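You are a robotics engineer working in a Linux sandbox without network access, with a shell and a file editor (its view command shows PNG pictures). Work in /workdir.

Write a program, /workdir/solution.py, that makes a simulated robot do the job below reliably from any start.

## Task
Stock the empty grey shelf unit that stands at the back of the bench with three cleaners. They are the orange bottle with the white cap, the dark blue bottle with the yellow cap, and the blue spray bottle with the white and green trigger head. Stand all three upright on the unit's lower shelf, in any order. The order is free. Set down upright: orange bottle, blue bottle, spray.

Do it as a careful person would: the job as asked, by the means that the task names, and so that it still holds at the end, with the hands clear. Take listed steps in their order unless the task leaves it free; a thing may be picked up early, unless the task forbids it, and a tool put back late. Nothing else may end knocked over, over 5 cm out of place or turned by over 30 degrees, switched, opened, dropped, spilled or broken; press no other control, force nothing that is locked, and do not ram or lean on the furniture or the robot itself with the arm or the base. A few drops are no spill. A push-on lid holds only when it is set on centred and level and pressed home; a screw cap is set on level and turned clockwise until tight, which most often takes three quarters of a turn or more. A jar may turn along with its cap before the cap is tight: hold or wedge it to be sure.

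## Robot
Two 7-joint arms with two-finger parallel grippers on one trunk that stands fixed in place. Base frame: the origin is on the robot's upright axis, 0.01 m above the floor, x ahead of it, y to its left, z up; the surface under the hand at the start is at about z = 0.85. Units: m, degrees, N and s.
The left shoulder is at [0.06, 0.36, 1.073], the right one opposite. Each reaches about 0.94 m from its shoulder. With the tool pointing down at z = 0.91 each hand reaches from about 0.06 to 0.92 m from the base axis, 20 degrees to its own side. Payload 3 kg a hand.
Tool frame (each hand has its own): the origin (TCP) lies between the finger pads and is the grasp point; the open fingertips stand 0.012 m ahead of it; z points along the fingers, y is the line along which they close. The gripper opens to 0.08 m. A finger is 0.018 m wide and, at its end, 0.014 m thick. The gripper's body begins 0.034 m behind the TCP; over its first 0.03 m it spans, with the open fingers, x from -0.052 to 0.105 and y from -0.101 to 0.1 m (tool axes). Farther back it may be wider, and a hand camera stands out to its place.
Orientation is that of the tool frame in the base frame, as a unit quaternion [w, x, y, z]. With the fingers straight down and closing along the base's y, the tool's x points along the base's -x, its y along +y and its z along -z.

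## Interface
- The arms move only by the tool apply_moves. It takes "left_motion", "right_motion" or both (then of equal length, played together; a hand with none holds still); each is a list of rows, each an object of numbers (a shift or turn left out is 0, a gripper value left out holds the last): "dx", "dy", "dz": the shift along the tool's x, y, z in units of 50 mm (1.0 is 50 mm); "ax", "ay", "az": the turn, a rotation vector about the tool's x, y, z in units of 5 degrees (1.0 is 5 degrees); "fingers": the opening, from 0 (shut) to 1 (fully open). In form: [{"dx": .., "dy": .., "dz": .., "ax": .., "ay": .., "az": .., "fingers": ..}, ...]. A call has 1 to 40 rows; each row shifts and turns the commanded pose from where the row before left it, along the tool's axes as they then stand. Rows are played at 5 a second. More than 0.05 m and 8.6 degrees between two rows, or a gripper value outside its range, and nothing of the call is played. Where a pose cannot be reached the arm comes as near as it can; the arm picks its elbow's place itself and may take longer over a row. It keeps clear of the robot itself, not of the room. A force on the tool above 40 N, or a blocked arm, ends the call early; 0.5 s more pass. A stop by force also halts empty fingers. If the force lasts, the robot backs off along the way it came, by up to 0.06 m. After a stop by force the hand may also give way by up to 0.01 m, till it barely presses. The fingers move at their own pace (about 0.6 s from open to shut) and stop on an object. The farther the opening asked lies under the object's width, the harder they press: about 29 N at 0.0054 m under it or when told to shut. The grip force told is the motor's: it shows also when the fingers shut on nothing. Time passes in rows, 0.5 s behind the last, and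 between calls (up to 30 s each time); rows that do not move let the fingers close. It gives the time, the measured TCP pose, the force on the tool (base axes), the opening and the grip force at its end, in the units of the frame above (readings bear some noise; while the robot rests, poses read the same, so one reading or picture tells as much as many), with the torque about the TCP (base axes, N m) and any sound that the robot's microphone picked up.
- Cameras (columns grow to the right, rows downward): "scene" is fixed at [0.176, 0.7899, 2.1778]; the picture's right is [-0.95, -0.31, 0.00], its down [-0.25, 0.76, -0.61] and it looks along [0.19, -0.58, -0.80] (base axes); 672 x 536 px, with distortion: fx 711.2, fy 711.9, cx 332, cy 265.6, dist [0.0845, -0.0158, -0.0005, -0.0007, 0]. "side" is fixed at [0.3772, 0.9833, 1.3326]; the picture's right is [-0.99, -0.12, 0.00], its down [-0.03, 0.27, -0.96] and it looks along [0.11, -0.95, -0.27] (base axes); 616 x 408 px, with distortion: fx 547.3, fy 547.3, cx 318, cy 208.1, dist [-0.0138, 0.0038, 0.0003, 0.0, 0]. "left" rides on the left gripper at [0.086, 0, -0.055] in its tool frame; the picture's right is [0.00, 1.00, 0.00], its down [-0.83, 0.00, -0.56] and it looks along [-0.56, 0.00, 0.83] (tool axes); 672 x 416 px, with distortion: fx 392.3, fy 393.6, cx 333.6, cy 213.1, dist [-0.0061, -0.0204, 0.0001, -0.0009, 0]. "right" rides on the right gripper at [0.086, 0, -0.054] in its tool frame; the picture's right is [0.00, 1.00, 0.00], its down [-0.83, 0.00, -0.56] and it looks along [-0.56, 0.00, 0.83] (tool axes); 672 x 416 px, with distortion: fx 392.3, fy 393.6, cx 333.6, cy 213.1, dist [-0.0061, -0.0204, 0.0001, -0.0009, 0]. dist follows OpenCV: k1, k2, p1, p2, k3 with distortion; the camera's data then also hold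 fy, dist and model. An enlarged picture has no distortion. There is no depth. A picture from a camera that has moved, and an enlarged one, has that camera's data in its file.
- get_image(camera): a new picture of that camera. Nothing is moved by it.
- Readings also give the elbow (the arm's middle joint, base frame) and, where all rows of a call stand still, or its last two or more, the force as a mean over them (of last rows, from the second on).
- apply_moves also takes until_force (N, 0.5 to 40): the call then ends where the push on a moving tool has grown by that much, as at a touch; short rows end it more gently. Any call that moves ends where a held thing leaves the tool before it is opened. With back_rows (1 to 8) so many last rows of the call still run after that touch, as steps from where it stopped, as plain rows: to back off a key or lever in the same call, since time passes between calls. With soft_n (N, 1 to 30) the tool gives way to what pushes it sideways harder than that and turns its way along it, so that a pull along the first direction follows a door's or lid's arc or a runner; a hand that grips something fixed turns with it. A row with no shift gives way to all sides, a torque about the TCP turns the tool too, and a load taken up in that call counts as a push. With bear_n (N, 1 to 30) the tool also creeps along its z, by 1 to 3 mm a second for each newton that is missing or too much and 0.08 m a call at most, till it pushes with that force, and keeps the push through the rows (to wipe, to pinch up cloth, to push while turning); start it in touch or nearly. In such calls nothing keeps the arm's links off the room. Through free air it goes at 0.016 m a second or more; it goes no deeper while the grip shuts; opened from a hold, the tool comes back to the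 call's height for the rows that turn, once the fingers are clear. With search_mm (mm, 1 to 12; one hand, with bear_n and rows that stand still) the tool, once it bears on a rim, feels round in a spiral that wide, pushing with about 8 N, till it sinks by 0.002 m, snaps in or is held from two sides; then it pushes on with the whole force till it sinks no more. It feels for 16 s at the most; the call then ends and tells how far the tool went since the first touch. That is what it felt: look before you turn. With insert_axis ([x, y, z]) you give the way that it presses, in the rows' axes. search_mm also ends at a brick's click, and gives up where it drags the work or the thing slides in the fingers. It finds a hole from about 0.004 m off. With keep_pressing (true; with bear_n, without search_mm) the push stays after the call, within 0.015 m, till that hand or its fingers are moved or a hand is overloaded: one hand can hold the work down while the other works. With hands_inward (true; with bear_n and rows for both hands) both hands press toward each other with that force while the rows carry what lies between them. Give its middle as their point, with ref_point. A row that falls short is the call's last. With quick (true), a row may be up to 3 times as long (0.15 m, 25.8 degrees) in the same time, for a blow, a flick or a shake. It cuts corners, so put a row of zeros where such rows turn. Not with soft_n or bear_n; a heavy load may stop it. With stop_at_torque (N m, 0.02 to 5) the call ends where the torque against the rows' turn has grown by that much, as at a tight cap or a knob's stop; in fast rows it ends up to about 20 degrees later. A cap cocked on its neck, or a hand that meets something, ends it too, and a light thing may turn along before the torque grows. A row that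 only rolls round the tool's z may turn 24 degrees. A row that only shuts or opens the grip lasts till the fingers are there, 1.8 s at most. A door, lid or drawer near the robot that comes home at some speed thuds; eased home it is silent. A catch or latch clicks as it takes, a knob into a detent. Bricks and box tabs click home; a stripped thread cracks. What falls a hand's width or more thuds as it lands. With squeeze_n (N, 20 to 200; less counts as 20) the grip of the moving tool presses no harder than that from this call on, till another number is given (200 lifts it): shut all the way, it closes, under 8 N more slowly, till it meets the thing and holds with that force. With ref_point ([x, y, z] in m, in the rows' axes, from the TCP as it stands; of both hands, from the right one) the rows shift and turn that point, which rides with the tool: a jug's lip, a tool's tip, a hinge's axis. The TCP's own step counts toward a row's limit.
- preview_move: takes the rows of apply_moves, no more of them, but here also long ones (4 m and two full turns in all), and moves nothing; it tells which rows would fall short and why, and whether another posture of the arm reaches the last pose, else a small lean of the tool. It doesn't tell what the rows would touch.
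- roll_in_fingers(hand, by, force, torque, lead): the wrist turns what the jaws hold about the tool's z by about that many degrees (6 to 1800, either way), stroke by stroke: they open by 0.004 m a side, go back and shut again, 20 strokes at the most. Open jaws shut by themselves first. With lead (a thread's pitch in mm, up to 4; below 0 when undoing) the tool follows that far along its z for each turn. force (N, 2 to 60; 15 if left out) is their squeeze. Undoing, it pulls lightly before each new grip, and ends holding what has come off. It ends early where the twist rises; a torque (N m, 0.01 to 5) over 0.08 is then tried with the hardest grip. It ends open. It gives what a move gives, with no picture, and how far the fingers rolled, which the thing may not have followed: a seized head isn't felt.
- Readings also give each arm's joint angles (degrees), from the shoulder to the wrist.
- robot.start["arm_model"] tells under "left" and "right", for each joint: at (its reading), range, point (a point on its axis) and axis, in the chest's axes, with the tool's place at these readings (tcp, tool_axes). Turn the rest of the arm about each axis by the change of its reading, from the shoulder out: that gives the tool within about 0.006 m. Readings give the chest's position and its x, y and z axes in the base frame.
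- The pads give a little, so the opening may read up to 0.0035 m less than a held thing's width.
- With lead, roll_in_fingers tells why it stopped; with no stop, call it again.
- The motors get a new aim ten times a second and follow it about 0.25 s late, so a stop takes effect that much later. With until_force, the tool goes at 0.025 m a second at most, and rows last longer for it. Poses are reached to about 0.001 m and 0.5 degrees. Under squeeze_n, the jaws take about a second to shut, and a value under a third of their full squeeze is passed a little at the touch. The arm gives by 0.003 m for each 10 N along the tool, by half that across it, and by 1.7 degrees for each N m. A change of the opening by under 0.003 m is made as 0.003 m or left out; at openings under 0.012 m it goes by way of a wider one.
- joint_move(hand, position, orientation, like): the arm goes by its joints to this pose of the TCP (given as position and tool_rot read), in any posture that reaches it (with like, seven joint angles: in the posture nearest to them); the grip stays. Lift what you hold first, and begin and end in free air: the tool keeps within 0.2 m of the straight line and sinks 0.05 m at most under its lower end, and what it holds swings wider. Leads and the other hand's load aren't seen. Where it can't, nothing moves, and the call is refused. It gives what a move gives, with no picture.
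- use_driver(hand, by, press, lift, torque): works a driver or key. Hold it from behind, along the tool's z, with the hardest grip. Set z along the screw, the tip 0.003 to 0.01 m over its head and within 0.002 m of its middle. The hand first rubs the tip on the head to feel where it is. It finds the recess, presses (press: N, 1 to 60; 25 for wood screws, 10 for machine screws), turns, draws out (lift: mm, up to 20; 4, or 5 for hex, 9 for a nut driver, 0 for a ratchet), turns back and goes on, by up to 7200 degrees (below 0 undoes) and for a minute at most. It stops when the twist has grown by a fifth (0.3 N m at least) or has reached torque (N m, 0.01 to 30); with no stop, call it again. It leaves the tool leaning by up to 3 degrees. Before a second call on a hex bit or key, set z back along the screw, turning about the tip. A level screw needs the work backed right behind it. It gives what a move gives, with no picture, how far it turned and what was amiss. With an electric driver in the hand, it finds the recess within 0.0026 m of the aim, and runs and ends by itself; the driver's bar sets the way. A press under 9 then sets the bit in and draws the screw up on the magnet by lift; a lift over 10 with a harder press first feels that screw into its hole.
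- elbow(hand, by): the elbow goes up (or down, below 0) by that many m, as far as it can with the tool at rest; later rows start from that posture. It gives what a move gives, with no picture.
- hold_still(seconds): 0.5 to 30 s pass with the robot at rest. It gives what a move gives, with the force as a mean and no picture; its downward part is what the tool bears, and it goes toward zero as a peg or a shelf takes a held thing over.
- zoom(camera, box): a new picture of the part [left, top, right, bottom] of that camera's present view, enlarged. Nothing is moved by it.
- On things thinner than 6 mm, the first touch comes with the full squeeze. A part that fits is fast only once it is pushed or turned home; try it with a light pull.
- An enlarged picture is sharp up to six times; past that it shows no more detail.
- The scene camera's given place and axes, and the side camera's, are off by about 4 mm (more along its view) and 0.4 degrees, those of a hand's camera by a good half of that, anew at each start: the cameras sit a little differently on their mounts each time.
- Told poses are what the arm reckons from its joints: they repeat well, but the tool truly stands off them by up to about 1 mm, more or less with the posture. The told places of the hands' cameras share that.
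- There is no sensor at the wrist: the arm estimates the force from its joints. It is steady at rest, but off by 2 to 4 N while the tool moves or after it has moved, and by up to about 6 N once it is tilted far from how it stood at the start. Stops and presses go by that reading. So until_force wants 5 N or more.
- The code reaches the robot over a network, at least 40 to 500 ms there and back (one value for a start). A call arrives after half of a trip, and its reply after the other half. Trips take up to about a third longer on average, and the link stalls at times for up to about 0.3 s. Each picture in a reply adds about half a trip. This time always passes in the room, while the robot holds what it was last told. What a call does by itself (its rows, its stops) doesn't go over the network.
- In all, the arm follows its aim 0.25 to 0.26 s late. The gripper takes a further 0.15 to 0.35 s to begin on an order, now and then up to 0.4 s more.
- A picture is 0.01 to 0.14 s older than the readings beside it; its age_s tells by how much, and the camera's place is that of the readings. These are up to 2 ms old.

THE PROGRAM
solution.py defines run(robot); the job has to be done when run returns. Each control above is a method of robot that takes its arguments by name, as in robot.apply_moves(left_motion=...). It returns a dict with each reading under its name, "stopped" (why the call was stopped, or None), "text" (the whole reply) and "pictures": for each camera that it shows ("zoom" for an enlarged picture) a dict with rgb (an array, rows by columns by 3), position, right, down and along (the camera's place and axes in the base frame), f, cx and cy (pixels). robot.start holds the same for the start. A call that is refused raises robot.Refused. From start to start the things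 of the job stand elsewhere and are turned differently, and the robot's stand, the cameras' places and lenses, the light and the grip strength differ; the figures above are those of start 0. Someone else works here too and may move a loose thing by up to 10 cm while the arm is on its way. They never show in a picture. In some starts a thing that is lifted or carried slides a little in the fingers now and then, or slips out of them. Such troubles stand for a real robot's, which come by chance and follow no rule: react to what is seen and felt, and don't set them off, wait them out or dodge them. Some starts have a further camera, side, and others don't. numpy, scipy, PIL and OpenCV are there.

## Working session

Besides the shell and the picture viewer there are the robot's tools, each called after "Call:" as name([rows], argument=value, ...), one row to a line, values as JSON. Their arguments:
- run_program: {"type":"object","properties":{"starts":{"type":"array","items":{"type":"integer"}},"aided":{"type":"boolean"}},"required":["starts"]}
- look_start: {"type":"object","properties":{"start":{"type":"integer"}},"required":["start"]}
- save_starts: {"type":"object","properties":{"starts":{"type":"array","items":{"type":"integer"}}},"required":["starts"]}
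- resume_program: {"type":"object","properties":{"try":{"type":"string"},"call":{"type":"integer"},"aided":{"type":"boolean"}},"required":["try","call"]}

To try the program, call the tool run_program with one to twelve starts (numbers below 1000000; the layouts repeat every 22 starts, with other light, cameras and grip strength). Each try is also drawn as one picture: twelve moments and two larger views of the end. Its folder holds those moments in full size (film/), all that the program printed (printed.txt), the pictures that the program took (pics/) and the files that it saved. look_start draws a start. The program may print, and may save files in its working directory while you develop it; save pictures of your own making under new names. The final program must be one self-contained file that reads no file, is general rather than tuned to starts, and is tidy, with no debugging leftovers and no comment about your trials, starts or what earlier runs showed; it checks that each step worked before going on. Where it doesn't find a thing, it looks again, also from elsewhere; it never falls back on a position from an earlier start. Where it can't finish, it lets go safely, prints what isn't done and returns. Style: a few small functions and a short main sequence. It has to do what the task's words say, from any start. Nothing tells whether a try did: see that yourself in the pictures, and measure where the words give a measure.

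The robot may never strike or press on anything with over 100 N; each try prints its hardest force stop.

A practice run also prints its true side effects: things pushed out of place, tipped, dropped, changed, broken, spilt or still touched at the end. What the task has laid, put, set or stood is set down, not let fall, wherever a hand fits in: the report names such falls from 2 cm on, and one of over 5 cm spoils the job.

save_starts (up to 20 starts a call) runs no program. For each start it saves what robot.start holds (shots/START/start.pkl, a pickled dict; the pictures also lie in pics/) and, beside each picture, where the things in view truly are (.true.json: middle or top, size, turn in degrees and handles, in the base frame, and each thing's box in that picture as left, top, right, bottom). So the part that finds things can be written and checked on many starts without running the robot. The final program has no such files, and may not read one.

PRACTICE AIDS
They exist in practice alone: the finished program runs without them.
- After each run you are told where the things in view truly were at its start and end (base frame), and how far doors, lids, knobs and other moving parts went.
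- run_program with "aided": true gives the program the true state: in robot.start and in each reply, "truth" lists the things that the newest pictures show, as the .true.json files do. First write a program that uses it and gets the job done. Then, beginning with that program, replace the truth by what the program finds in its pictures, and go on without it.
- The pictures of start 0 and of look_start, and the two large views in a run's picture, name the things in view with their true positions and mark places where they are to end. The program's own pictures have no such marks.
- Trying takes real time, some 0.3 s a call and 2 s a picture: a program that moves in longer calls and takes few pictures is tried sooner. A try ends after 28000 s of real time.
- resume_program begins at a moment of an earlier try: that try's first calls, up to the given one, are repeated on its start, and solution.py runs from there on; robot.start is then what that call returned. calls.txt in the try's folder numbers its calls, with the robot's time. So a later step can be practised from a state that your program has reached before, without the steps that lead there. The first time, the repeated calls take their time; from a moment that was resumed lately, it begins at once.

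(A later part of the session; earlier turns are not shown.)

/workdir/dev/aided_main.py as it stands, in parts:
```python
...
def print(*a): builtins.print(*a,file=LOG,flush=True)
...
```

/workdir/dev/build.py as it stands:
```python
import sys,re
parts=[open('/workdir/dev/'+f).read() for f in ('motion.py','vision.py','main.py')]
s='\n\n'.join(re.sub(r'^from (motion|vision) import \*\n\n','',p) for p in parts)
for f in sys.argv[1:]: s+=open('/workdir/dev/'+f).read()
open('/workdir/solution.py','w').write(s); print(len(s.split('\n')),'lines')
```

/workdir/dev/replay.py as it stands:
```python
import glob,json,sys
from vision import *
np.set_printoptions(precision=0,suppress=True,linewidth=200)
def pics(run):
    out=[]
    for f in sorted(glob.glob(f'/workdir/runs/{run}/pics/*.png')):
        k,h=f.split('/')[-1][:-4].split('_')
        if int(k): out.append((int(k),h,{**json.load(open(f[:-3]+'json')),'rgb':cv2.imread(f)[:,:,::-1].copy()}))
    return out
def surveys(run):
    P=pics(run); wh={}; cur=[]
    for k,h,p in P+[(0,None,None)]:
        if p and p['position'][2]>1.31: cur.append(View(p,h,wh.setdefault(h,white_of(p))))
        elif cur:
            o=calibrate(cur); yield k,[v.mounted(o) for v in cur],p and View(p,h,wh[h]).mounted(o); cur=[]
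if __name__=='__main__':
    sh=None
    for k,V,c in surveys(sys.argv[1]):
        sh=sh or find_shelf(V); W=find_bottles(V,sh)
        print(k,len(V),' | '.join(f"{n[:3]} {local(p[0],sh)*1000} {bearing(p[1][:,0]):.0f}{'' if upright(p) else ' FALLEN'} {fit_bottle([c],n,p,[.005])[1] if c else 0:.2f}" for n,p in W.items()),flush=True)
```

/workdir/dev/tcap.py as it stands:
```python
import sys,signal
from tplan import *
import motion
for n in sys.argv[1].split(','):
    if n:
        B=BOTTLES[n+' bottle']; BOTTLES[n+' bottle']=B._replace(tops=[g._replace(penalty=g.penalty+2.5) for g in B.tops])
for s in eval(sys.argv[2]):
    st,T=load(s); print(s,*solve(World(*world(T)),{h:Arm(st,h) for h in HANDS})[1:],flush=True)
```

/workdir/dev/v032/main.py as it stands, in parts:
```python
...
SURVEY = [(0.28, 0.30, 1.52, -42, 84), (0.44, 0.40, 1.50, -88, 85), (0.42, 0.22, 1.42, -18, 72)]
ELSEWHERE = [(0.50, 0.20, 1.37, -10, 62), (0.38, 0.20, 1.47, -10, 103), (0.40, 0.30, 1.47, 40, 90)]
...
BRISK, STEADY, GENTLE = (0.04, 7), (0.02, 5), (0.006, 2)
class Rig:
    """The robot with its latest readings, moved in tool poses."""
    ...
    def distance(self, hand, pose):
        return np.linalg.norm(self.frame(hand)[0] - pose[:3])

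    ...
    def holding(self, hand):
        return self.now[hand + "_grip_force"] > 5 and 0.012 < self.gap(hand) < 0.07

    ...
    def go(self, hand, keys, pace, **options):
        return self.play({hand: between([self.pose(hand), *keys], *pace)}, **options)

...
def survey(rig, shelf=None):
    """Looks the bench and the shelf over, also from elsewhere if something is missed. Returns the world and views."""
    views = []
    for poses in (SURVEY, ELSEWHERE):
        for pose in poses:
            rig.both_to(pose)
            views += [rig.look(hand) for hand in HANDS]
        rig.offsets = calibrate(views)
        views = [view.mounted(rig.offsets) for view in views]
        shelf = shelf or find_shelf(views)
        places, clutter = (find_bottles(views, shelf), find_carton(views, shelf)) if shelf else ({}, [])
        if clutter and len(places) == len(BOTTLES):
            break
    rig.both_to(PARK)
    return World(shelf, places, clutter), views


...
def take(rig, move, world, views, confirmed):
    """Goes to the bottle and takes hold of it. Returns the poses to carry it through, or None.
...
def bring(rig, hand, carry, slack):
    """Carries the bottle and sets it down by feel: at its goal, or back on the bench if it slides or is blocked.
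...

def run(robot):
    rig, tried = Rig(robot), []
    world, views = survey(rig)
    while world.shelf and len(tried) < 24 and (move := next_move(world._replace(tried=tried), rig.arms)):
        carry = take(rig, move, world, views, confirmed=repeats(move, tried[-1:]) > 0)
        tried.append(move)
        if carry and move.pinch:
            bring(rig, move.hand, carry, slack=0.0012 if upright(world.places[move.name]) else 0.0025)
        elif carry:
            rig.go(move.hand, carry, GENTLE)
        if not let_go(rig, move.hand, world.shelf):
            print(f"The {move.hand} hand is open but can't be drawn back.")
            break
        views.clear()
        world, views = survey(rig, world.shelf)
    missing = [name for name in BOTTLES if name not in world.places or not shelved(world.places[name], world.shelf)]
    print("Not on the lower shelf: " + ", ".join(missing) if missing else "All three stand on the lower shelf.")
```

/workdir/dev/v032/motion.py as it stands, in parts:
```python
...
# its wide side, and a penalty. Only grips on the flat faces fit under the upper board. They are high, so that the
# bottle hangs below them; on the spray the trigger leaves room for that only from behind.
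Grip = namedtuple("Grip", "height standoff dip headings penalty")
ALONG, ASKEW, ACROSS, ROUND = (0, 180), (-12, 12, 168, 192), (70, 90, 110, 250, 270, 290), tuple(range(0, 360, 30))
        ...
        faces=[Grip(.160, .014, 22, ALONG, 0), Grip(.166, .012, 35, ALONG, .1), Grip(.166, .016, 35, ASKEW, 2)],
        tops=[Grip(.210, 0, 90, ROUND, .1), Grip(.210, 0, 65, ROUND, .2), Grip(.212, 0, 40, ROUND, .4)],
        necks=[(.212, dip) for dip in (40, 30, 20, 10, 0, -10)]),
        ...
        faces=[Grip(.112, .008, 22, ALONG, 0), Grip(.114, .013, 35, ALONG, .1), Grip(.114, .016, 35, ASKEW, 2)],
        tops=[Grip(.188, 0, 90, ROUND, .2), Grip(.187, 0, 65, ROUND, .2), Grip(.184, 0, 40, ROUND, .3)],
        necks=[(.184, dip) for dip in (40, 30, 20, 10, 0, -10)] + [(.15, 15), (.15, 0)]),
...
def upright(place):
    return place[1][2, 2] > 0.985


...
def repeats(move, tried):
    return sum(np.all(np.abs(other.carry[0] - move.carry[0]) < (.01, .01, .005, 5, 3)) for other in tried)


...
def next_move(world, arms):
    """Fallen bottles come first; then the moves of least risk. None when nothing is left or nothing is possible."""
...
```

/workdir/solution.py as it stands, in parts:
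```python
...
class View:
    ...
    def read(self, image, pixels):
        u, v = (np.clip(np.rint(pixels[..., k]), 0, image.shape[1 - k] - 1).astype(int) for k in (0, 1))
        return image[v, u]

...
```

Call:
resume_program(try="037_start130", call=109, aided=true)

```text
start 130: the program ran to its end; ended at 3437 s after 1571 calls; force stops 0; side effects: bath cleaner/cap is still touched; picture: runs/049_start130/film.png
truly, at the start (base frame, m): bathroom cleaner bottle middle [0.395, 0.144, 0.97], turned 121.0 degrees; lower display shelf top [0.894, 0.038, 0.928], turned -83.0 degrees; toilet gel bottle middle [0.456, -0.178, 0.951], turned 136.0 degrees; glass cleaner spray middle [0.66, -0.042, 0.986], turned 169.0 degrees; toilet gel cap middle [0.456, -0.178, 1.052], turned 136.0 degrees; bathroom cleaner cap middle [0.395, 0.144, 1.072], turned 121.0 degrees; front glass spray trigger middle [0.691, -0.048, 1.071], turned to -0.0 degrees (shut 0.0, open 20.0); boxed bulb middle [0.723, -0.226, 0.915], turned -71.0 degrees; print key middle [0.781, -0.428, 0.959], slid to -0.0 (shut 0.0, open 0.002); clear key middle [0.787, -0.483, 0.959], slid to -0.0 (shut 0.0, open 0.002); labeller roll lid middle [0.87, -0.448, 0.963], turned to -0.0 degrees (shut 0.0, open 105.0)
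truly, at the end (base frame, m): bathroom cleaner bottle middle [0.543, 0.095, 0.978], turned 120.0 degrees; lower display shelf top [0.894, 0.038, 0.928], turned -83.0 degrees; toilet gel bottle middle [0.9, -0.088, 1.021], turned -154.0 degrees; glass cleaner spray middle [0.891, 0.042, 1.056], turned -140.0 degrees; bathroom cleaner cap middle [0.523, 0.131, 1.071], turned 121.0 degrees; left bench drawer middle [0.411, -0.099, 0.738], slid to 0.0 (shut 0.0, open 0.33); front glass spray trigger middle [0.916, 0.062, 1.141], turned to -0.0 degrees (shut 0.0, open 20.0); boxed bulb middle [0.723, -0.226, 0.915], turned -71.0 degrees
truly, parts that move: front glass spray trigger turns from 0 (shut) to 20 (open) degrees: -0 at the start, -0 to -0 on the way, -0 at the end; print key slides from 0 (shut) to 2 (open) mm: -0 at the start, -0 to -0 on the way, -0 at the end; clear key slides from 0 (shut) to 2 (open) mm: -0 at the start, -0 to -0 on the way, -0 at the end; labeller roll lid turns from 0 (shut) to 105 (open) degrees: -0 at the start, -0 to -0 on the way, -0 at the end; left bench drawer slides from 0 (shut) to 330 (open) mm: 0 at the start, 0 to 0 on the way, 0 at the end
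10 lift dip 90 z 0.2204 z 1.1078 gap 0.0292 g 0.1 Fz -1.0 the held thing left the tool;  [0.414, 0.121, 0.971] 0
42 lift dip 90 z 0.2227 z 1.1098 gap 0.0012 g 3.1 Fz -1.0 the held thing left the tool;  [0.426, 0.121, 0.971] 0
61 lift dip 65 z 0.2208 z 1.1086 gap 0.0 g 32.3 Fz 0.8 the held thing left the tool;  [0.42, 0.12, 0.97] 0
65 lift dip 80 z 0.2235 z 1.1105 gap 0.0058 g 3.5 Fz -0.1 the held thing left the tool;  [0.419, 0.121, 0.971] 0
74 lift dip 90 z 0.2210 z 1.1092 gap 0.0 g 21.4 Fz -0.2 the held thing left the tool;  [0.421, 0.12, 0.97] 0
81 lift dip 65 z 0.2208 z 1.1091 gap 0.0 g 22.2 Fz -0.9 the held thing left the tool;  [0.421, 0.124, 0.971] 0
88 lift dip 80 z 0.2230 z 1.1113 gap 0.0 g 31.6 Fz 0.9 the held thing left the tool;  [0.42, 0.118, 0.97] 0
92 lift dip 65 z 0.2214 z 1.1093 gap 0.0121 g 3.1 Fz 0.2 the held thing left the tool;  [0.42, 0.118, 0.97] 0
120 lift dip 90 z 0.2237 z 1.1111 gap 0.0 g 31.5 Fz -0.8 the held thing left the tool;  [0.421, 0.118, 0.97] 0
129 lift dip 65 z 0.2228 z 1.1096 gap 0.0293 g 0.1 Fz -0.9 the held thing left the tool;  [0.429, 0.125, 0.97] 0
137 lift dip 90 z 0.2217 z 1.1101 gap 0.0166 g 3.0 Fz -1.7 the held thing left the tool;  [0.419, 0.11, 0.971] 0
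156 lift dip 65 z 0.2235 z 1.1071 gap 0.0274 g 3.1 Fz -1.0 the held thing left the tool;  [0.423, 0.114, 0.971] 0
182 lift dip 80 z 0.2202 z 1.1077 gap 0.0268 g 0.1 Fz -0.3 the held thing left the tool;  [0.421, 0.114, 0.971] 0
183 lift dip 80 z 0.2218 z 1.109 gap 0.0 g 3.1 Fz -1.7 the held thing left the tool;  [0.416, 0.116, 0.971] 0
done 300
```

```bash
cd /workdir/dev; python - <<'EOF'
def sub(f,a,b):
    s=open(f).read(); assert s.count(a)==1,(f,a,s.count(a)); open(f,'w').write(s.replace(a,b))
sub('motion.py','tops=[Grip(.210, 0, 90, ROUND, .1), Grip(.210, 0, 65, ROUND, .2), Grip(.212, 0, 40, ROUND, .4)]',
 'tops=[Grip(.210, 0, 78, ROUND, .5), Grip(.210, 0, 65, ROUND, .5), Grip(.212, 0, 40, ROUND, .7)]')
sub('motion.py','tops=[Grip(.188, 0, 90, ROUND, .2), Grip(.187, 0, 65, ROUND, .2), Grip(.184, 0, 40, ROUND, .3)]',
 'tops=[Grip(.188, 0, 78, ROUND, .4), Grip(.187, 0, 65, ROUND, .4), Grip(.184, 0, 40, ROUND, .5)]')
sub('motion.py','''# bottle hangs below them; on the spray the trigger leaves room for that only from behind.
''','''# bottle hangs below them; on the spray the trigger leaves room for that only from behind. The thin caps are a second
# choice, and are taken with the tool leaning, so that the pads' edges lie across their ribs.
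''')
sub('main.py','''    """Looks the bench and the shelf over, also from elsewhere if something is missed. Returns the world and views."""
    views = []
    for poses in (SURVEY, ELSEWHERE):
        for pose in poses:
''','''    """Looks the bench and the shelf over. Returns the world and the views.

    If something is missed it looks from elsewhere too, and then afresh, in case it moved between the pictures.
    """
    views = []
    for poses, afresh in ((SURVEY, True), (ELSEWHERE, False), (SURVEY + ELSEWHERE, True)):
        if afresh:
            views.clear()
        for pose in poses:
''')
sub('main.py','''def run(robot):
    rig, tried = Rig(robot), []
    world, views = survey(rig)
    while world.shelf and len(tried) < 24 and (move := next_move(world._replace(tried=tried), rig.arms)):
        carry = take(rig, move, world, views, confirmed=repeats(move, tried[-1:]) > 0)
        tried.append(move)
        if carry and move.pinch:
            bring(rig, move.hand, carry, slack=0.0012 if upright(world.places[move.name]) else 0.0025)
        elif carry:
            rig.go(move.hand, carry, GENTLE)
''','''def carry_out(rig, move, world, views, confirmed):
    """Takes the bottle and moves it, and says what goes amiss."""
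    standing = upright(world.places[move.name])
    if not standing:
        print(f"The {move.name} has fallen over; it has to be stood up.")
    carry = take(rig, move, world, views, confirmed)
    if not carry:
        print(f"The {move.name} couldn't be taken where it was seen; looking again.")
    elif not move.pinch:
        rig.go(move.hand, carry, GENTLE)
    else:
        bring(rig, move.hand, carry, slack=0.0012 if standing else 0.0025)
        if not rig.holding(move.hand):
            print(f"The {move.name} slipped out of the fingers; looking again.")
        elif rig.distance(move.hand, carry[-1]) > 0.02:
            print(f"The {move.name} was set down short of its goal; looking again.")


def run(robot):
    rig, tried = Rig(robot), []
    world, views = survey(rig)
    while world.shelf and len(tried) < 24 and (move := next_move(world._replace(tried=tried), rig.arms)):
        carry_out(rig, move, world, views, confirmed=repeats(move, tried[-1:]) > 0)
        tried.append(move)
''')
EOF
python build.py; awk 'length>120' ../solution.py; export OMP_NUM_THREADS=1
(timeout 560 python tcap.py "" "range(11)" > p0.txt 2>&1 &); timeout 560 python tcap.py "" "range(11,22)" > p1.txt 2>&1; sleep 5; cat p0.txt p1.txt | python -c "
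import sys
for l in sys.stdin:
    print(*l.split()[:3],*[m.split('/')[0][-3:]+m.split(' d')[1].replace(' CAP','').strip() if '/' in m else m for m in l.split(' | ') if any(k in m for k in ('CAP','HIGH','ASK','FAIL'))],end='; ')"
```

```text
919 lines
0 5 13s blu40; 1 5 44s blu78; 2 5 21s blu78; 3 6 31s blu78; 4 5 14s blu65; 5 4 6s ora78; 6 6 21s ora78 blu65; 7 5 18s ora78 blu78; 8 5 14s; 9 5 11s blu40; 10 5 7s blu78 ora78; 11 6 97s ora78 ora78; 12 4 9s ora78; 13 5 17s blu78; 14 6 25s ora78 blu40; 15 4 8s; 16 5 11s blu78; 17 5 9s ora78; 18 5 16s blu78 ora78; 19 5 11s blu78; 20 6 19s blu65 ora78; 21 6 10s ora78 blu65; 
```

```bash
cd /workdir/dev; export OMP_NUM_THREADS=1; timeout 200 python replay.py 036_start124 | head -3
```

```text
16 6 ora [-525.  128.  -70.] -155 0.00 | blu [-620. -326.  -70.] -170 0.33 | spr [-519.  -45.  -70.] -52 0.12
35 6 ora [-525.  128.  -70.] -154 0.00 | blu [-620. -326.  -70.] -160 0.33 | spr [-519.  -45.  -70.] -51 0.13
67 6 ora [-524.  129.  -70.] 24 0.00 | blu [-619. -326.  -70.] -160 0.34 | spr [-264. -107.  -70.] 90 0.33Traceback (most recent call last):
  File "/workdir/dev/replay.py", line 20, in <module>
    print(k,len(V),' | '.join(f"{n[:3]} {local(p[0],sh)*1000} {bearing(p[1][:,0]):.0f}{'' if upright(p) else ' FALLEN'} {fit_bottle([c],n,p,[.005])[1] if c else 0:.2f}" for n,p in W.items()),flush=True)
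    ~~~~~^^^^^^^^^^^^^^^^^^^^^^^^^^^^^^^^^^^^^^^^^^^^^^^^^^^^^^^^^^^^^^^^^^^^^^^^^^^^^^^^^^^^^^^^^^^^^^^^^^^^^^^^^^^^^^^^^^^^^^^^^^^^^^^^^^^^^^^^^^^^^^^^^^^^^^^^^^^^^^^^^^^^^^^^^^^^^^^^^^^^^^^^^^^^^^^^^
BrokenPipeError: [Errno 32] Broken pipe
Exception ignored on flushing sys.stdout:
BrokenPipeError: [Errno 32] Broken pipe
```

```bash
cd /workdir/dev; sed -i "s/# choice, and are taken with the tool leaning, so that the pads' edges lie across their ribs./# choice, and are taken with the tool leaning: pads set square on them can sink in and catch./" motion.py; python build.py; cp ../solution.py solution_v050.py; grep -n "thin caps" -B2 -A2 ../solution.py; python -m pyflakes ../solution.py 2>&1 | head
```

```text
919 lines
31-# A grip on a standing bottle: height over its foot, stand-off from its axis, dip of the tool, headings against
32-# its wide side, and a penalty. Only grips on the flat faces fit under the upper board. They are high, so that the
33:# bottle hangs below them; on the spray the trigger leaves room for that only from behind. The thin caps are a second
34-# choice, and are taken with the tool leaning: pads set square on them can sink in and catch.
35-Grip = namedtuple("Grip", "height standoff dip headings penalty")
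python3.13: No module named pyflakes
```

Call:
run_program(starts=[131,132,133,134,135])

```text
start 131: the program ran to its end; ended at 344 s after 154 calls; force stops 0; side effects: none; picture: runs/050_start131/film.png
truly, at the start (base frame, m): bathroom cleaner bottle middle [0.331, 0.322, 0.98], turned -37.0 degrees; lower display shelf top [0.891, 0.227, 0.937], turned -83.0 degrees; toilet gel bottle middle [0.45, -0.19, 0.961], turned -175.0 degrees; glass cleaner spray middle [0.373, 0.059, 0.996], turned 144.0 degrees; bathroom cleaner cap middle [0.331, 0.322, 1.081], turned -37.0 degrees; toilet gel cap middle [0.45, -0.19, 1.062], turned -175.0 degrees; front glass spray trigger middle [0.398, 0.041, 1.08], turned to -0.0 degrees (shut 0.0, open 20.0); boxed bulb middle [0.694, -0.108, 0.924], turned -71.0 degrees; print key middle [0.778, -0.239, 0.969], slid to -0.0 (shut 0.0, open 0.002); clear key middle [0.785, -0.293, 0.969], slid to -0.0 (shut 0.0, open 0.002)
truly, at the end (base frame, m): bathroom cleaner bottle middle [0.881, 0.226, 1.05], turned -30.0 degrees; lower display shelf top [0.891, 0.227, 0.937], turned -83.0 degrees; toilet gel bottle middle [0.852, 0.349, 1.031], turned 163.0 degrees; glass cleaner spray middle [0.9, 0.097, 1.066], turned 154.0 degrees
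truly, parts that move: front glass spray trigger turns from 0 (shut) to 20 (open) degrees: -0 at the start, -0 to -0 on the way, -0 at the end; print key slides from 0 (shut) to 2 (open) mm: -0 at the start, -0 to -0 on the way, -0 at the end; clear key slides from 0 (shut) to 2 (open) mm: -0 at the start, -0 to -0 on the way, -0 at the end; left bench drawer slides from 0 (shut) to 330 (open) mm: 0 at the start, 0 to 0 on the way, 0 at the end; labeller roll lid turns from 0 (shut) to 105 (open) degrees: -0 at the start, -0 to -0 on the way, -0 at the end
All three stand on the lower shelf.

start 132: the program ran to its end; ended at 352 s after 138 calls; force stops 0; side effects: none; picture: runs/050_start132/film.png
truly, at the start (base frame, m): bathroom cleaner bottle middle [0.37, 0.163, 0.963], turned 33.0 degrees; lower display shelf top [0.886, 0.024, 0.92], turned -91.0 degrees; toilet gel bottle middle [0.271, -0.296, 0.944], turned 2.0 degrees; glass cleaner spray middle [0.422, -0.036, 0.979], turned 1.0 degrees; bathroom cleaner cap middle [0.37, 0.163, 1.065], turned 33.0 degrees; toilet gel cap middle [0.271, -0.296, 1.045], turned 2.0 degrees; front glass spray trigger middle [0.39, -0.036, 1.063], turned to -0.0 degrees (shut 0.0, open 20.0); boxed bulb middle [0.67, -0.284, 0.908], turned -79.0 degrees; print key middle [0.715, -0.425, 0.952], slid to -0.0 (shut 0.0, open 0.002); clear key middle [0.715, -0.48, 0.952], slid to -0.0 (shut 0.0, open 0.002); labeller roll lid middle [0.802, -0.455, 0.956], turned to -0.0 degrees (shut 0.0, open 105.0)
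truly, at the end (base frame, m): bathroom cleaner bottle middle [0.876, 0.147, 1.033], turned -5.0 degrees; lower display shelf top [0.886, 0.024, 0.92], turned -91.0 degrees; toilet gel bottle middle [0.875, -0.101, 1.014], turned 22.0 degrees; glass cleaner spray middle [0.881, 0.028, 1.049], turned -139.0 degrees
truly, parts that move: front glass spray trigger turns from 0 (shut) to 20 (open) degrees: -0 at the start, -0 to -0 on the way, -0 at the end; print key slides from 0 (shut) to 2 (open) mm: -0 at the start, -0 to -0 on the way, -0 at the end; clear key slides from 0 (shut) to 2 (open) mm: -0 at the start, -0 to -0 on the way, -0 at the end; labeller roll lid turns from 0 (shut) to 105 (open) degrees: -0 at the start, -0 to -0 on the way, -0 at the end; left bench drawer slides from 0 (shut) to 330 (open) mm: 0 at the start, 0 to 0 on the way, 0 at the end
All three stand on the lower shelf.

start 133: the program ran to its end; ended at 407 s after 159 calls; force stops 0; side effects: none; picture: runs/050_start133/film.png
truly, at the start (base frame, m): bathroom cleaner bottle middle [0.392, 0.109, 0.969], turned -4.0 degrees; lower display shelf top [0.925, -0.073, 0.926], turned -92.0 degrees; toilet gel bottle middle [0.393, 0.014, 0.95], turned 67.0 degrees; glass cleaner spray middle [0.753, -0.088, 0.985], turned 10.0 degrees; bathroom cleaner cap middle [0.392, 0.109, 1.071], turned -4.0 degrees; front glass spray trigger middle [0.722, -0.093, 1.07], turned to -0.0 degrees (shut 0.0, open 20.0); toilet gel cap middle [0.393, 0.014, 1.051], turned 67.0 degrees; boxed bulb middle [0.716, -0.311, 0.914], turned -80.0 degrees
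truly, at the end (base frame, m): bathroom cleaner bottle middle [0.897, -0.201, 1.039], turned -1.0 degrees; lower display shelf top [0.925, -0.073, 0.926], turned -92.0 degrees; toilet gel bottle middle [0.907, 0.052, 1.02], turned -28.0 degrees; glass cleaner spray middle [0.921, -0.07, 1.055], turned -149.0 degrees
truly, parts that move: front glass spray trigger turns from 0 (shut) to 20 (open) degrees: -0 at the start, -0 to -0 on the way, -0 at the end; left bench drawer slides from 0 (shut) to 330 (open) mm: 0 at the start, 0 to 0 on the way, 0 at the end; print key slides from 0 (shut) to 2 (open) mm: -0 at the start, -0 to -0 on the way, -0 at the end; labeller roll lid turns from 0 (shut) to 105 (open) degrees: -0 at the start, -0 to -0 on the way, -0 at the end; clear key slides from 0 (shut) to 2 (open) mm: -0 at the start, -0 to -0 on the way, -0 at the end
All three stand on the lower shelf.

start 134: the program ran to its end; ended at 357 s after 136 calls; force stops 0; side effects: none; picture: runs/050_start134/film.png
truly, at the start (base frame, m): bathroom cleaner bottle middle [0.419, 0.129, 0.978], turned -78.0 degrees; lower display shelf top [0.904, -0.024, 0.935], turned -93.0 degrees; toilet gel bottle middle [0.295, -0.283, 0.959], turned 95.0 degrees; glass cleaner spray middle [0.664, 0.121, 0.994], turned 155.0 degrees; front glass spray trigger middle [0.693, 0.108, 1.078], turned to -0.0 degrees (shut 0.0, open 20.0); toilet gel cap middle [0.295, -0.283, 1.06], turned 95.0 degrees; bathroom cleaner cap middle [0.419, 0.129, 1.079], turned -78.0 degrees; boxed bulb middle [0.692, -0.282, 0.922], turned -81.0 degrees; print key middle [0.717, -0.465, 0.967], slid to -0.0 (shut 0.0, open 0.002)
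truly, at the end (base frame, m): bathroom cleaner bottle middle [0.893, -0.026, 1.048], turned -147.0 degrees; lower display shelf top [0.904, -0.024, 0.935], turned -93.0 degrees; toilet gel bottle middle [0.888, -0.154, 1.029], turned 17.0 degrees; glass cleaner spray middle [0.908, 0.093, 1.064], turned 150.0 degrees
truly, parts that move: front glass spray trigger turns from 0 (shut) to 20 (open) degrees: -0 at the start, -0 to -0 on the way, -0 at the end; print key slides from 0 (shut) to 2 (open) mm: -0 at the start, -0 to -0 on the way, -0 at the end; left bench drawer slides from 0 (shut) to 330 (open) mm: 0 at the start, 0 to 0 on the way, 0 at the end; clear key slides from 0 (shut) to 2 (open) mm: -0 at the start, -0 to -0 on the way, -0 at the end; labeller roll lid turns from 0 (shut) to 105 (open) degrees: -0 at the start, -0 to -0 on the way, -0 at the end
All three stand on the lower shelf.

start 135: the program ran to its end; ended at 449 s after 194 calls; force stops 0; side effects: none; picture: runs/050_start135/film.png
truly, at the start (base frame, m): bathroom cleaner bottle middle [0.405, 0.084, 0.982], turned -102.0 degrees; lower display shelf top [0.906, 0.037, 0.939], turned -84.0 degrees; toilet gel bottle middle [0.364, -0.179, 0.963], turned 151.0 degrees; glass cleaner spray middle [0.696, -0.076, 0.998], turned -30.0 degrees; bathroom cleaner cap middle [0.405, 0.084, 1.083], turned -102.0 degrees; toilet gel cap middle [0.364, -0.179, 1.064], turned 151.0 degrees; front glass spray trigger middle [0.669, -0.06, 1.082], turned to -0.0 degrees (shut 0.0, open 20.0); boxed bulb middle [0.736, -0.245, 0.926], turned -72.0 degrees
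truly, at the end (base frame, m): bathroom cleaner bottle middle [0.87, 0.154, 1.052], turned -27.0 degrees; lower display shelf top [0.906, 0.037, 0.939], turned -84.0 degrees; toilet gel bottle middle [0.911, -0.09, 1.033], turned -155.0 degrees; glass cleaner spray middle [0.884, 0.036, 1.068], turned -136.0 degrees
truly, parts that move: front glass spray trigger turns from 0 (shut) to 20 (open) degrees: -0 at the start, -0 to -0 on the way, -0 at the end; print key slides from 0 (shut) to 2 (open) mm: -0 at the start, -0 to -0 on the way, -0 at the end; labeller roll lid turns from 0 (shut) to 105 (open) degrees: -0 at the start, -0 to -0 on the way, -0 at the end; clear key slides from 0 (shut) to 2 (open) mm: -0 at the start, -0 to -0 on the way, -0 at the end; left bench drawer slides from 0 (shut) to 330 (open) mm: 0 at the start, 0 to 0 on the way, 0 at the end
The spray slipped out of the fingers; looking again.
The blue bottle slipped out of the fingers; looking again.
All three stand on the lower shelf.
```

Call:
run_program(starts=[136,137,138,139,140])

```text
start 136: the program ran to its end; ended at 309 s after 131 calls; force stops 0; side effects: none; picture: runs/051_start136/film.png
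truly, at the start (base frame, m): bathroom cleaner bottle middle [0.406, 0.187, 0.963], turned 54.0 degrees; lower display shelf top [0.889, 0.05, 0.92], turned -88.0 degrees; toilet gel bottle middle [0.529, -0.272, 0.944], turned 107.0 degrees; glass cleaner spray middle [0.741, 0.005, 0.979], turned -96.0 degrees; toilet gel cap middle [0.529, -0.272, 1.045], turned 107.0 degrees; bathroom cleaner cap middle [0.406, 0.187, 1.065], turned 54.0 degrees; front glass spray trigger middle [0.744, 0.037, 1.064], turned to -0.0 degrees (shut 0.0, open 20.0); boxed bulb middle [0.695, -0.203, 0.908], turned -76.0 degrees; print key middle [0.735, -0.405, 0.952], slid to -0.0 (shut 0.0, open 0.002); clear key middle [0.737, -0.46, 0.952], slid to -0.0 (shut 0.0, open 0.002); labeller roll lid middle [0.823, -0.432, 0.956], turned to -0.0 degrees (shut 0.0, open 105.0)
truly, at the end (base frame, m): bathroom cleaner bottle middle [0.876, 0.174, 1.034], turned -3.0 degrees; lower display shelf top [0.889, 0.05, 0.92], turned -88.0 degrees; toilet gel bottle middle [0.884, -0.073, 1.014], turned -173.0 degrees; glass cleaner spray middle [0.885, 0.055, 1.049], turned -146.0 degrees
truly, parts that move: front glass spray trigger turns from 0 (shut) to 20 (open) degrees: -0 at the start, -0 to -0 on the way, -0 at the end; print key slides from 0 (shut) to 2 (open) mm: -0 at the start, -0 to -0 on the way, -0 at the end; clear key slides from 0 (shut) to 2 (open) mm: -0 at the start, -0 to -0 on the way, -0 at the end; labeller roll lid turns from 0 (shut) to 105 (open) degrees: -0 at the start, -0 to -0 on the way, -0 at the end; left bench drawer slides from 0 (shut) to 330 (open) mm: 0 at the start, 0 to 0 on the way, 0 at the end
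All three stand on the lower shelf.

start 137: the program ran to its end; ended at 247 s after 110 calls; force stops 0; side effects: none; picture: runs/051_start137/film.png
truly, at the start (base frame, m): bathroom cleaner bottle middle [0.411, 0.234, 0.981], turned -73.0 degrees; lower display shelf top [0.92, 0.02, 0.938], turned -96.0 degrees; toilet gel bottle middle [0.583, -0.23, 0.962], turned 160.0 degrees; glass cleaner spray middle [0.77, 0.011, 0.997], turned 140.0 degrees; toilet gel cap middle [0.583, -0.23, 1.063], turned 160.0 degrees; bathroom cleaner cap middle [0.411, 0.234, 1.083], turned -73.0 degrees; front glass spray trigger middle [0.794, -0.009, 1.082], turned to -0.0 degrees (shut 0.0, open 20.0); boxed bulb middle [0.692, -0.241, 0.926], turned -84.0 degrees; print key middle [0.708, -0.411, 0.97], slid to -0.0 (shut 0.0, open 0.002); clear key middle [0.703, -0.465, 0.97], slid to -0.0 (shut 0.0, open 0.002)
truly, at the end (base frame, m): bathroom cleaner bottle middle [0.928, 0.15, 1.051], turned -18.0 degrees; lower display shelf top [0.92, 0.02, 0.938], turned -96.0 degrees; toilet gel bottle middle [0.898, -0.102, 1.032], turned 176.0 degrees; glass cleaner spray middle [0.904, 0.02, 1.067], turned 147.0 degrees
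truly, parts that move: front glass spray trigger turns from 0 (shut) to 20 (open) degrees: -0 at the start, -0 to -0 on the way, -0 at the end; print key slides from 0 (shut) to 2 (open) mm: -0 at the start, -0 to -0 on the way, -0 at the end; clear key slides from 0 (shut) to 2 (open) mm: -0 at the start, -0 to -0 on the way, -0 at the end; labeller roll lid turns from 0 (shut) to 105 (open) degrees: -0 at the start, -0 to -0 on the way, -0 at the end
All three stand on the lower shelf.

start 138: the program ran to its end; ended at 351 s after 156 calls; force stops 0; side effects: none; picture: runs/051_start138/film.png
truly, at the start (base frame, m): bathroom cleaner bottle middle [0.42, 0.105, 0.965], turned 96.0 degrees; lower display shelf top [0.905, 0.011, 0.922], turned -87.0 degrees; toilet gel bottle middle [0.341, 0.024, 0.946], turned 57.0 degrees; glass cleaner spray middle [0.54, -0.272, 0.981], turned 158.0 degrees; front glass spray trigger middle [0.569, -0.284, 1.066], turned to -0.0 degrees (shut 0.0, open 20.0); bathroom cleaner cap middle [0.42, 0.105, 1.067], turned 96.0 degrees; toilet gel cap middle [0.341, 0.024, 1.047], turned 57.0 degrees; boxed bulb middle [0.719, -0.262, 0.91], turned -75.0 degrees
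truly, at the end (base frame, m): bathroom cleaner bottle middle [0.896, 0.011, 1.035], turned 163.0 degrees; lower display shelf top [0.905, 0.011, 0.922], turned -87.0 degrees; toilet gel bottle middle [0.903, -0.115, 1.016], turned 23.0 degrees; glass cleaner spray middle [0.893, 0.132, 1.051], turned 154.0 degrees
truly, parts that move: front glass spray trigger turns from 0 (shut) to 20 (open) degrees: -0 at the start, -0 to -0 on the way, -0 at the end; left bench drawer slides from 0 (shut) to 330 (open) mm: 0 at the start, 0 to 0 on the way, 0 at the end; print key slides from 0 (shut) to 2 (open) mm: -0 at the start, -0 to -0 on the way, -0 at the end; clear key slides from 0 (shut) to 2 (open) mm: -0 at the start, -0 to -0 on the way, -0 at the end; labeller roll lid turns from 0 (shut) to 105 (open) degrees: -0 at the start, -0 to -0 on the way, -0 at the end
The spray slipped out of the fingers; looking again.
All three stand on the lower shelf.

start 139: the program ran to its end; ended at 279 s after 116 calls; force stops 0; side effects: none; picture: runs/051_start139/film.png
truly, at the start (base frame, m): bathroom cleaner bottle middle [0.379, 0.094, 0.969], turned 88.0 degrees; lower display shelf top [0.871, -0.041, 0.926], turned -91.0 degrees; toilet gel bottle middle [0.272, -0.012, 0.95], turned -169.0 degrees; glass cleaner spray middle [0.579, -0.112, 0.985], turned -87.0 degrees; bathroom cleaner cap middle [0.379, 0.094, 1.071], turned 88.0 degrees; front glass spray trigger middle [0.578, -0.08, 1.07], turned to -0.0 degrees (shut 0.0, open 20.0); toilet gel cap middle [0.272, -0.012, 1.051], turned -169.0 degrees; boxed bulb middle [0.688, -0.349, 0.914], turned -79.0 degrees; print key middle [0.699, -0.489, 0.958], slid to -0.0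 (shut 0.0, open 0.002)
truly, at the end (base frame, m): bathroom cleaner bottle middle [0.867, 0.08, 1.039], turned 176.0 degrees; lower display shelf top [0.871, -0.041, 0.926], turned -91.0 degrees; toilet gel bottle middle [0.864, -0.168, 1.02], turned -163.0 degrees; glass cleaner spray middle [0.875, -0.038, 1.055], turned -146.0 degrees
truly, parts that move: front glass spray trigger turns from 0 (shut) to 20 (open) degrees: -0 at the start, -0 to -0 on the way, -0 at the end; print key slides from 0 (shut) to 2 (open) mm: -0 at the start, -0 to -0 on the way, -0 at the end; left bench drawer slides from 0 (shut) to 330 (open) mm: 0 at the start, 0 to 0 on the way, 0 at the end; clear key slides from 0 (shut) to 2 (open) mm: -0 at the start, -0 to -0 on the way, -0 at the end; labeller roll lid turns from 0 (shut) to 105 (open) degrees: -0 at the start, -0 to -0 on the way, -0 at the end
All three stand on the lower shelf.

start 140: the program ran to its end; ended at 361 s after 155 calls; force stops 0; side effects: none; picture: runs/051_start140/film.png
truly, at the start (base frame, m): bathroom cleaner bottle middle [0.371, 0.136, 0.976], turned 174.0 degrees; lower display shelf top [0.891, -0.006, 0.933], turned -89.0 degrees; toilet gel bottle middle [0.347, -0.073, 0.957], turned -76.0 degrees; glass cleaner spray middle [0.658, -0.2, 0.992], turned 5.0 degrees; bathroom cleaner cap middle [0.371, 0.136, 1.078], turned 174.0 degrees; front glass spray trigger middle [0.627, -0.202, 1.076], turned to -0.0 degrees (shut 0.0, open 20.0); toilet gel cap middle [0.347, -0.073, 1.058], turned -76.0 degrees; print key middle [0.731, -0.458, 0.965], slid to -0.0 (shut 0.0, open 0.002); boxed bulb middle [0.723, -0.318, 0.921], turned -77.0 degrees; clear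 key middle [0.732, -0.513, 0.965], slid to -0.0 (shut 0.0, open 0.002); labeller roll lid middle [0.818, -0.487, 0.969], turned to -0.0 degrees (shut 0.0, open 105.0)
truly, at the end (base frame, m): bathroom cleaner bottle middle [0.88, 0.119, 1.046], turned 166.0 degrees; lower display shelf top [0.891, -0.006, 0.933], turned -89.0 degrees; toilet gel bottle middle [0.883, -0.131, 1.027], turned -160.0 degrees; glass cleaner spray middle [0.886, -0.01, 1.062], turned 146.0 degrees
truly, parts that move: front glass spray trigger turns from 0 (shut) to 20 (open) degrees: -0 at the start, -0 to -0 on the way, -0 at the end; print key slides from 0 (shut) to 2 (open) mm: -0 at the start, -0 to -0 on the way, -0 at the end; clear key slides from 0 (shut) to 2 (open) mm: -0 at the start, -0 to -0 on the way, -0 at the end; labeller roll lid turns from 0 (shut) to 105 (open) degrees: -0 at the start, -0 to -0 on the way, -0 at the end; left bench drawer slides from 0 (shut) to 330 (open) mm: 0 at the start, 0 to 0 on the way, 0 at the end
All three stand on the lower shelf.
```

Call:
run_program(starts=[141,142,143,144])

```text
start 141: the program ran to its end; ended at 347 s after 136 calls; force stops 0; side effects: none; picture: runs/052_start141/film.png
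truly, at the start (base frame, m): bathroom cleaner bottle middle [0.343, 0.186, 0.981], turned -104.0 degrees; lower display shelf top [0.878, 0.05, 0.938], turned -88.0 degrees; toilet gel bottle middle [0.266, -0.23, 0.962], turned 126.0 degrees; glass cleaner spray middle [0.632, 0.089, 0.997], turned -33.0 degrees; front glass spray trigger middle [0.605, 0.106, 1.082], turned to -0.0 degrees (shut 0.0, open 20.0); bathroom cleaner cap middle [0.343, 0.186, 1.083], turned -104.0 degrees; toilet gel cap middle [0.266, -0.23, 1.063], turned 126.0 degrees; boxed bulb middle [0.689, -0.223, 0.926], turned -76.0 degrees
truly, at the end (base frame, m): bathroom cleaner bottle middle [0.864, 0.171, 1.051], turned -179.0 degrees; lower display shelf top [0.878, 0.05, 0.938], turned -88.0 degrees; toilet gel bottle middle [0.857, -0.077, 1.032], turned 1.0 degrees; glass cleaner spray middle [0.873, 0.052, 1.067], turned -145.0 degrees
truly, parts that move: front glass spray trigger turns from 0 (shut) to 20 (open) degrees: -0 at the start, -0 to -0 on the way, -0 at the end; left bench drawer slides from 0 (shut) to 330 (open) mm: 0 at the start, 0 to 0 on the way, 0 at the end; print key slides from 0 (shut) to 2 (open) mm: -0 at the start, -0 to -0 on the way, -0 at the end; labeller roll lid turns from 0 (shut) to 105 (open) degrees: -0 at the start, -0 to -0 on the way, -0 at the end; clear key slides from 0 (shut) to 2 (open) mm: -0 at the start, -0 to -0 on the way, -0 at the end
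All three stand on the lower shelf.

start 142: the program ran to its end; ended at 307 s after 131 calls; force stops 0; side effects: none; picture: runs/052_start142/film.png
truly, at the start (base frame, m): bathroom cleaner bottle middle [0.338, 0.188, 0.971], turned -24.0 degrees; lower display shelf top [0.888, 0.083, 0.928], turned -89.0 degrees; toilet gel bottle middle [0.483, 0.116, 0.952], turned -143.0 degrees; glass cleaner spray middle [0.698, 0.13, 0.987], turned -101.0 degrees; toilet gel cap middle [0.483, 0.116, 1.053], turned -143.0 degrees; front glass spray trigger middle [0.704, 0.161, 1.072], turned to -0.0 degrees (shut 0.0, open 20.0); bathroom cleaner cap middle [0.338, 0.188, 1.073], turned -24.0 degrees; boxed bulb middle [0.69, -0.16, 0.916], turned -77.0 degrees; print key middle [0.726, -0.368, 0.96], slid to -0.0 (shut 0.0, open 0.002); clear key middle [0.727, -0.423, 0.96], slid to -0.0 (shut 0.0, open 0.002)
truly, at the end (base frame, m): bathroom cleaner bottle middle [0.863, 0.205, 1.042], turned -23.0 degrees; lower display shelf top [0.888, 0.083, 0.928], turned -89.0 degrees; toilet gel bottle middle [0.877, 0.083, 1.022], turned 145.0 degrees; glass cleaner spray middle [0.887, -0.038, 1.057], turned -152.0 degrees
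truly, parts that move: front glass spray trigger turns from 0 (shut) to 20 (open) degrees: -0 at the start, -0 to -0 on the way, -0 at the end; print key slides from 0 (shut) to 2 (open) mm: -0 at the start, -0 to -0 on the way, -0 at the end; clear key slides from 0 (shut) to 2 (open) mm: -0 at the start, -0 to -0 on the way, -0 at the end; left bench drawer slides from 0 (shut) to 330 (open) mm: 0 at the start, 0 to 0 on the way, 0 at the end; labeller roll lid turns from 0 (shut) to 105 (open) degrees: -0 at the start, -0 to -0 on the way, -0 at the end
All three stand on the lower shelf.

start 143: the program ran to its end; ended at 441 s after 161 calls; force stops 0; side effects: none; picture: runs/052_start143/film.png
truly, at the start (base frame, m): bathroom cleaner bottle middle [0.444, 0.232, 0.983], turned -98.0 degrees; lower display shelf top [0.932, 0.113, 0.94], turned -90.0 degrees; toilet gel bottle middle [0.534, -0.207, 0.964], turned -24.0 degrees; glass cleaner spray middle [0.574, 0.182, 0.999], turned -77.0 degrees; front glass spray trigger middle [0.567, 0.212, 1.083], turned to -0.0 degrees (shut 0.0, open 20.0); bathroom cleaner cap middle [0.444, 0.232, 1.084], turned -98.0 degrees; toilet gel cap middle [0.534, -0.207, 1.065], turned -24.0 degrees; boxed bulb middle [0.694, -0.196, 0.927], turned -78.0 degrees; print key middle [0.763, -0.336, 0.972], slid to -0.0 (shut 0.0, open 0.002); clear key middle [0.762, -0.391, 0.972], slid to -0.0 (shut 0.0, open 0.002)
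truly, at the end (base frame, m): bathroom cleaner bottle middle [0.921, 0.234, 1.053], turned 168.0 degrees; lower display shelf top [0.932, 0.113, 0.94], turned -90.0 degrees; toilet gel bottle middle [0.922, -0.013, 1.034], turned 2.0 degrees; glass cleaner spray middle [0.929, 0.111, 1.069], turned 176.0 degrees
truly, parts that move: front glass spray trigger turns from 0 (shut) to 20 (open) degrees: -0 at the start, -0 to -0 on the way, -0 at the end; print key slides from 0 (shut) to 2 (open) mm: -0 at the start, -0 to -0 on the way, -0 at the end; clear key slides from 0 (shut) to 2 (open) mm: -0 at the start, -0 to -0 on the way, -0 at the end; left bench drawer slides from 0 (shut) to 330 (open) mm: 0 at the start, 0 to 0 on the way, 0 at the end; labeller roll lid turns from 0 (shut) to 105 (open) degrees: -0 at the start, -0 to -0 on the way, -0 at the end
All three stand on the lower shelf.

start 144: the program ran to its end; ended at 289 s after 112 calls; force stops 0; side effects: none; picture: runs/052_start144/film.png
truly, at the start (base frame, m): bathroom cleaner bottle middle [0.35, 0.097, 0.969], turned 128.0 degrees; lower display shelf top [0.878, -0.027, 0.926], turned -88.0 degrees; toilet gel bottle middle [0.455, -0.025, 0.95], turned 96.0 degrees; glass cleaner spray middle [0.585, 0.019, 0.985], turned -83.0 degrees; toilet gel cap middle [0.455, -0.025, 1.051], turned 96.0 degrees; front glass spray trigger middle [0.582, 0.05, 1.07], turned to -0.0 degrees (shut 0.0, open 20.0); bathroom cleaner cap middle [0.35, 0.097, 1.071], turned 128.0 degrees; boxed bulb middle [0.687, -0.303, 0.914], turned -76.0 degrees
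truly, at the end (base frame, m): bathroom cleaner bottle middle [0.865, 0.098, 1.04], turned 167.0 degrees; lower display shelf top [0.878, -0.027, 0.926], turned -88.0 degrees; toilet gel bottle middle [0.87, -0.16, 1.02], turned 20.0 degrees; glass cleaner spray middle [0.874, -0.023, 1.055], turned -143.0 degrees
truly, parts that move: front glass spray trigger turns from 0 (shut) to 20 (open) degrees: -0 at the start, -0 to -0 on the way, -0 at the end; left bench drawer slides from 0 (shut) to 330 (open) mm: 0 at the start, 0 to 0 on the way, 0 at the end; print key slides from 0 (shut) to 2 (open) mm: -0 at the start, -0 to -0 on the way, -0 at the end; clear key slides from 0 (shut) to 2 (open) mm: -0 at the start, -0 to -0 on the way, -0 at the end; labeller roll lid turns from 0 (shut) to 105 (open) degrees: -0 at the start, -0 to -0 on the way, -0 at the end
All three stand on the lower shelf.
```

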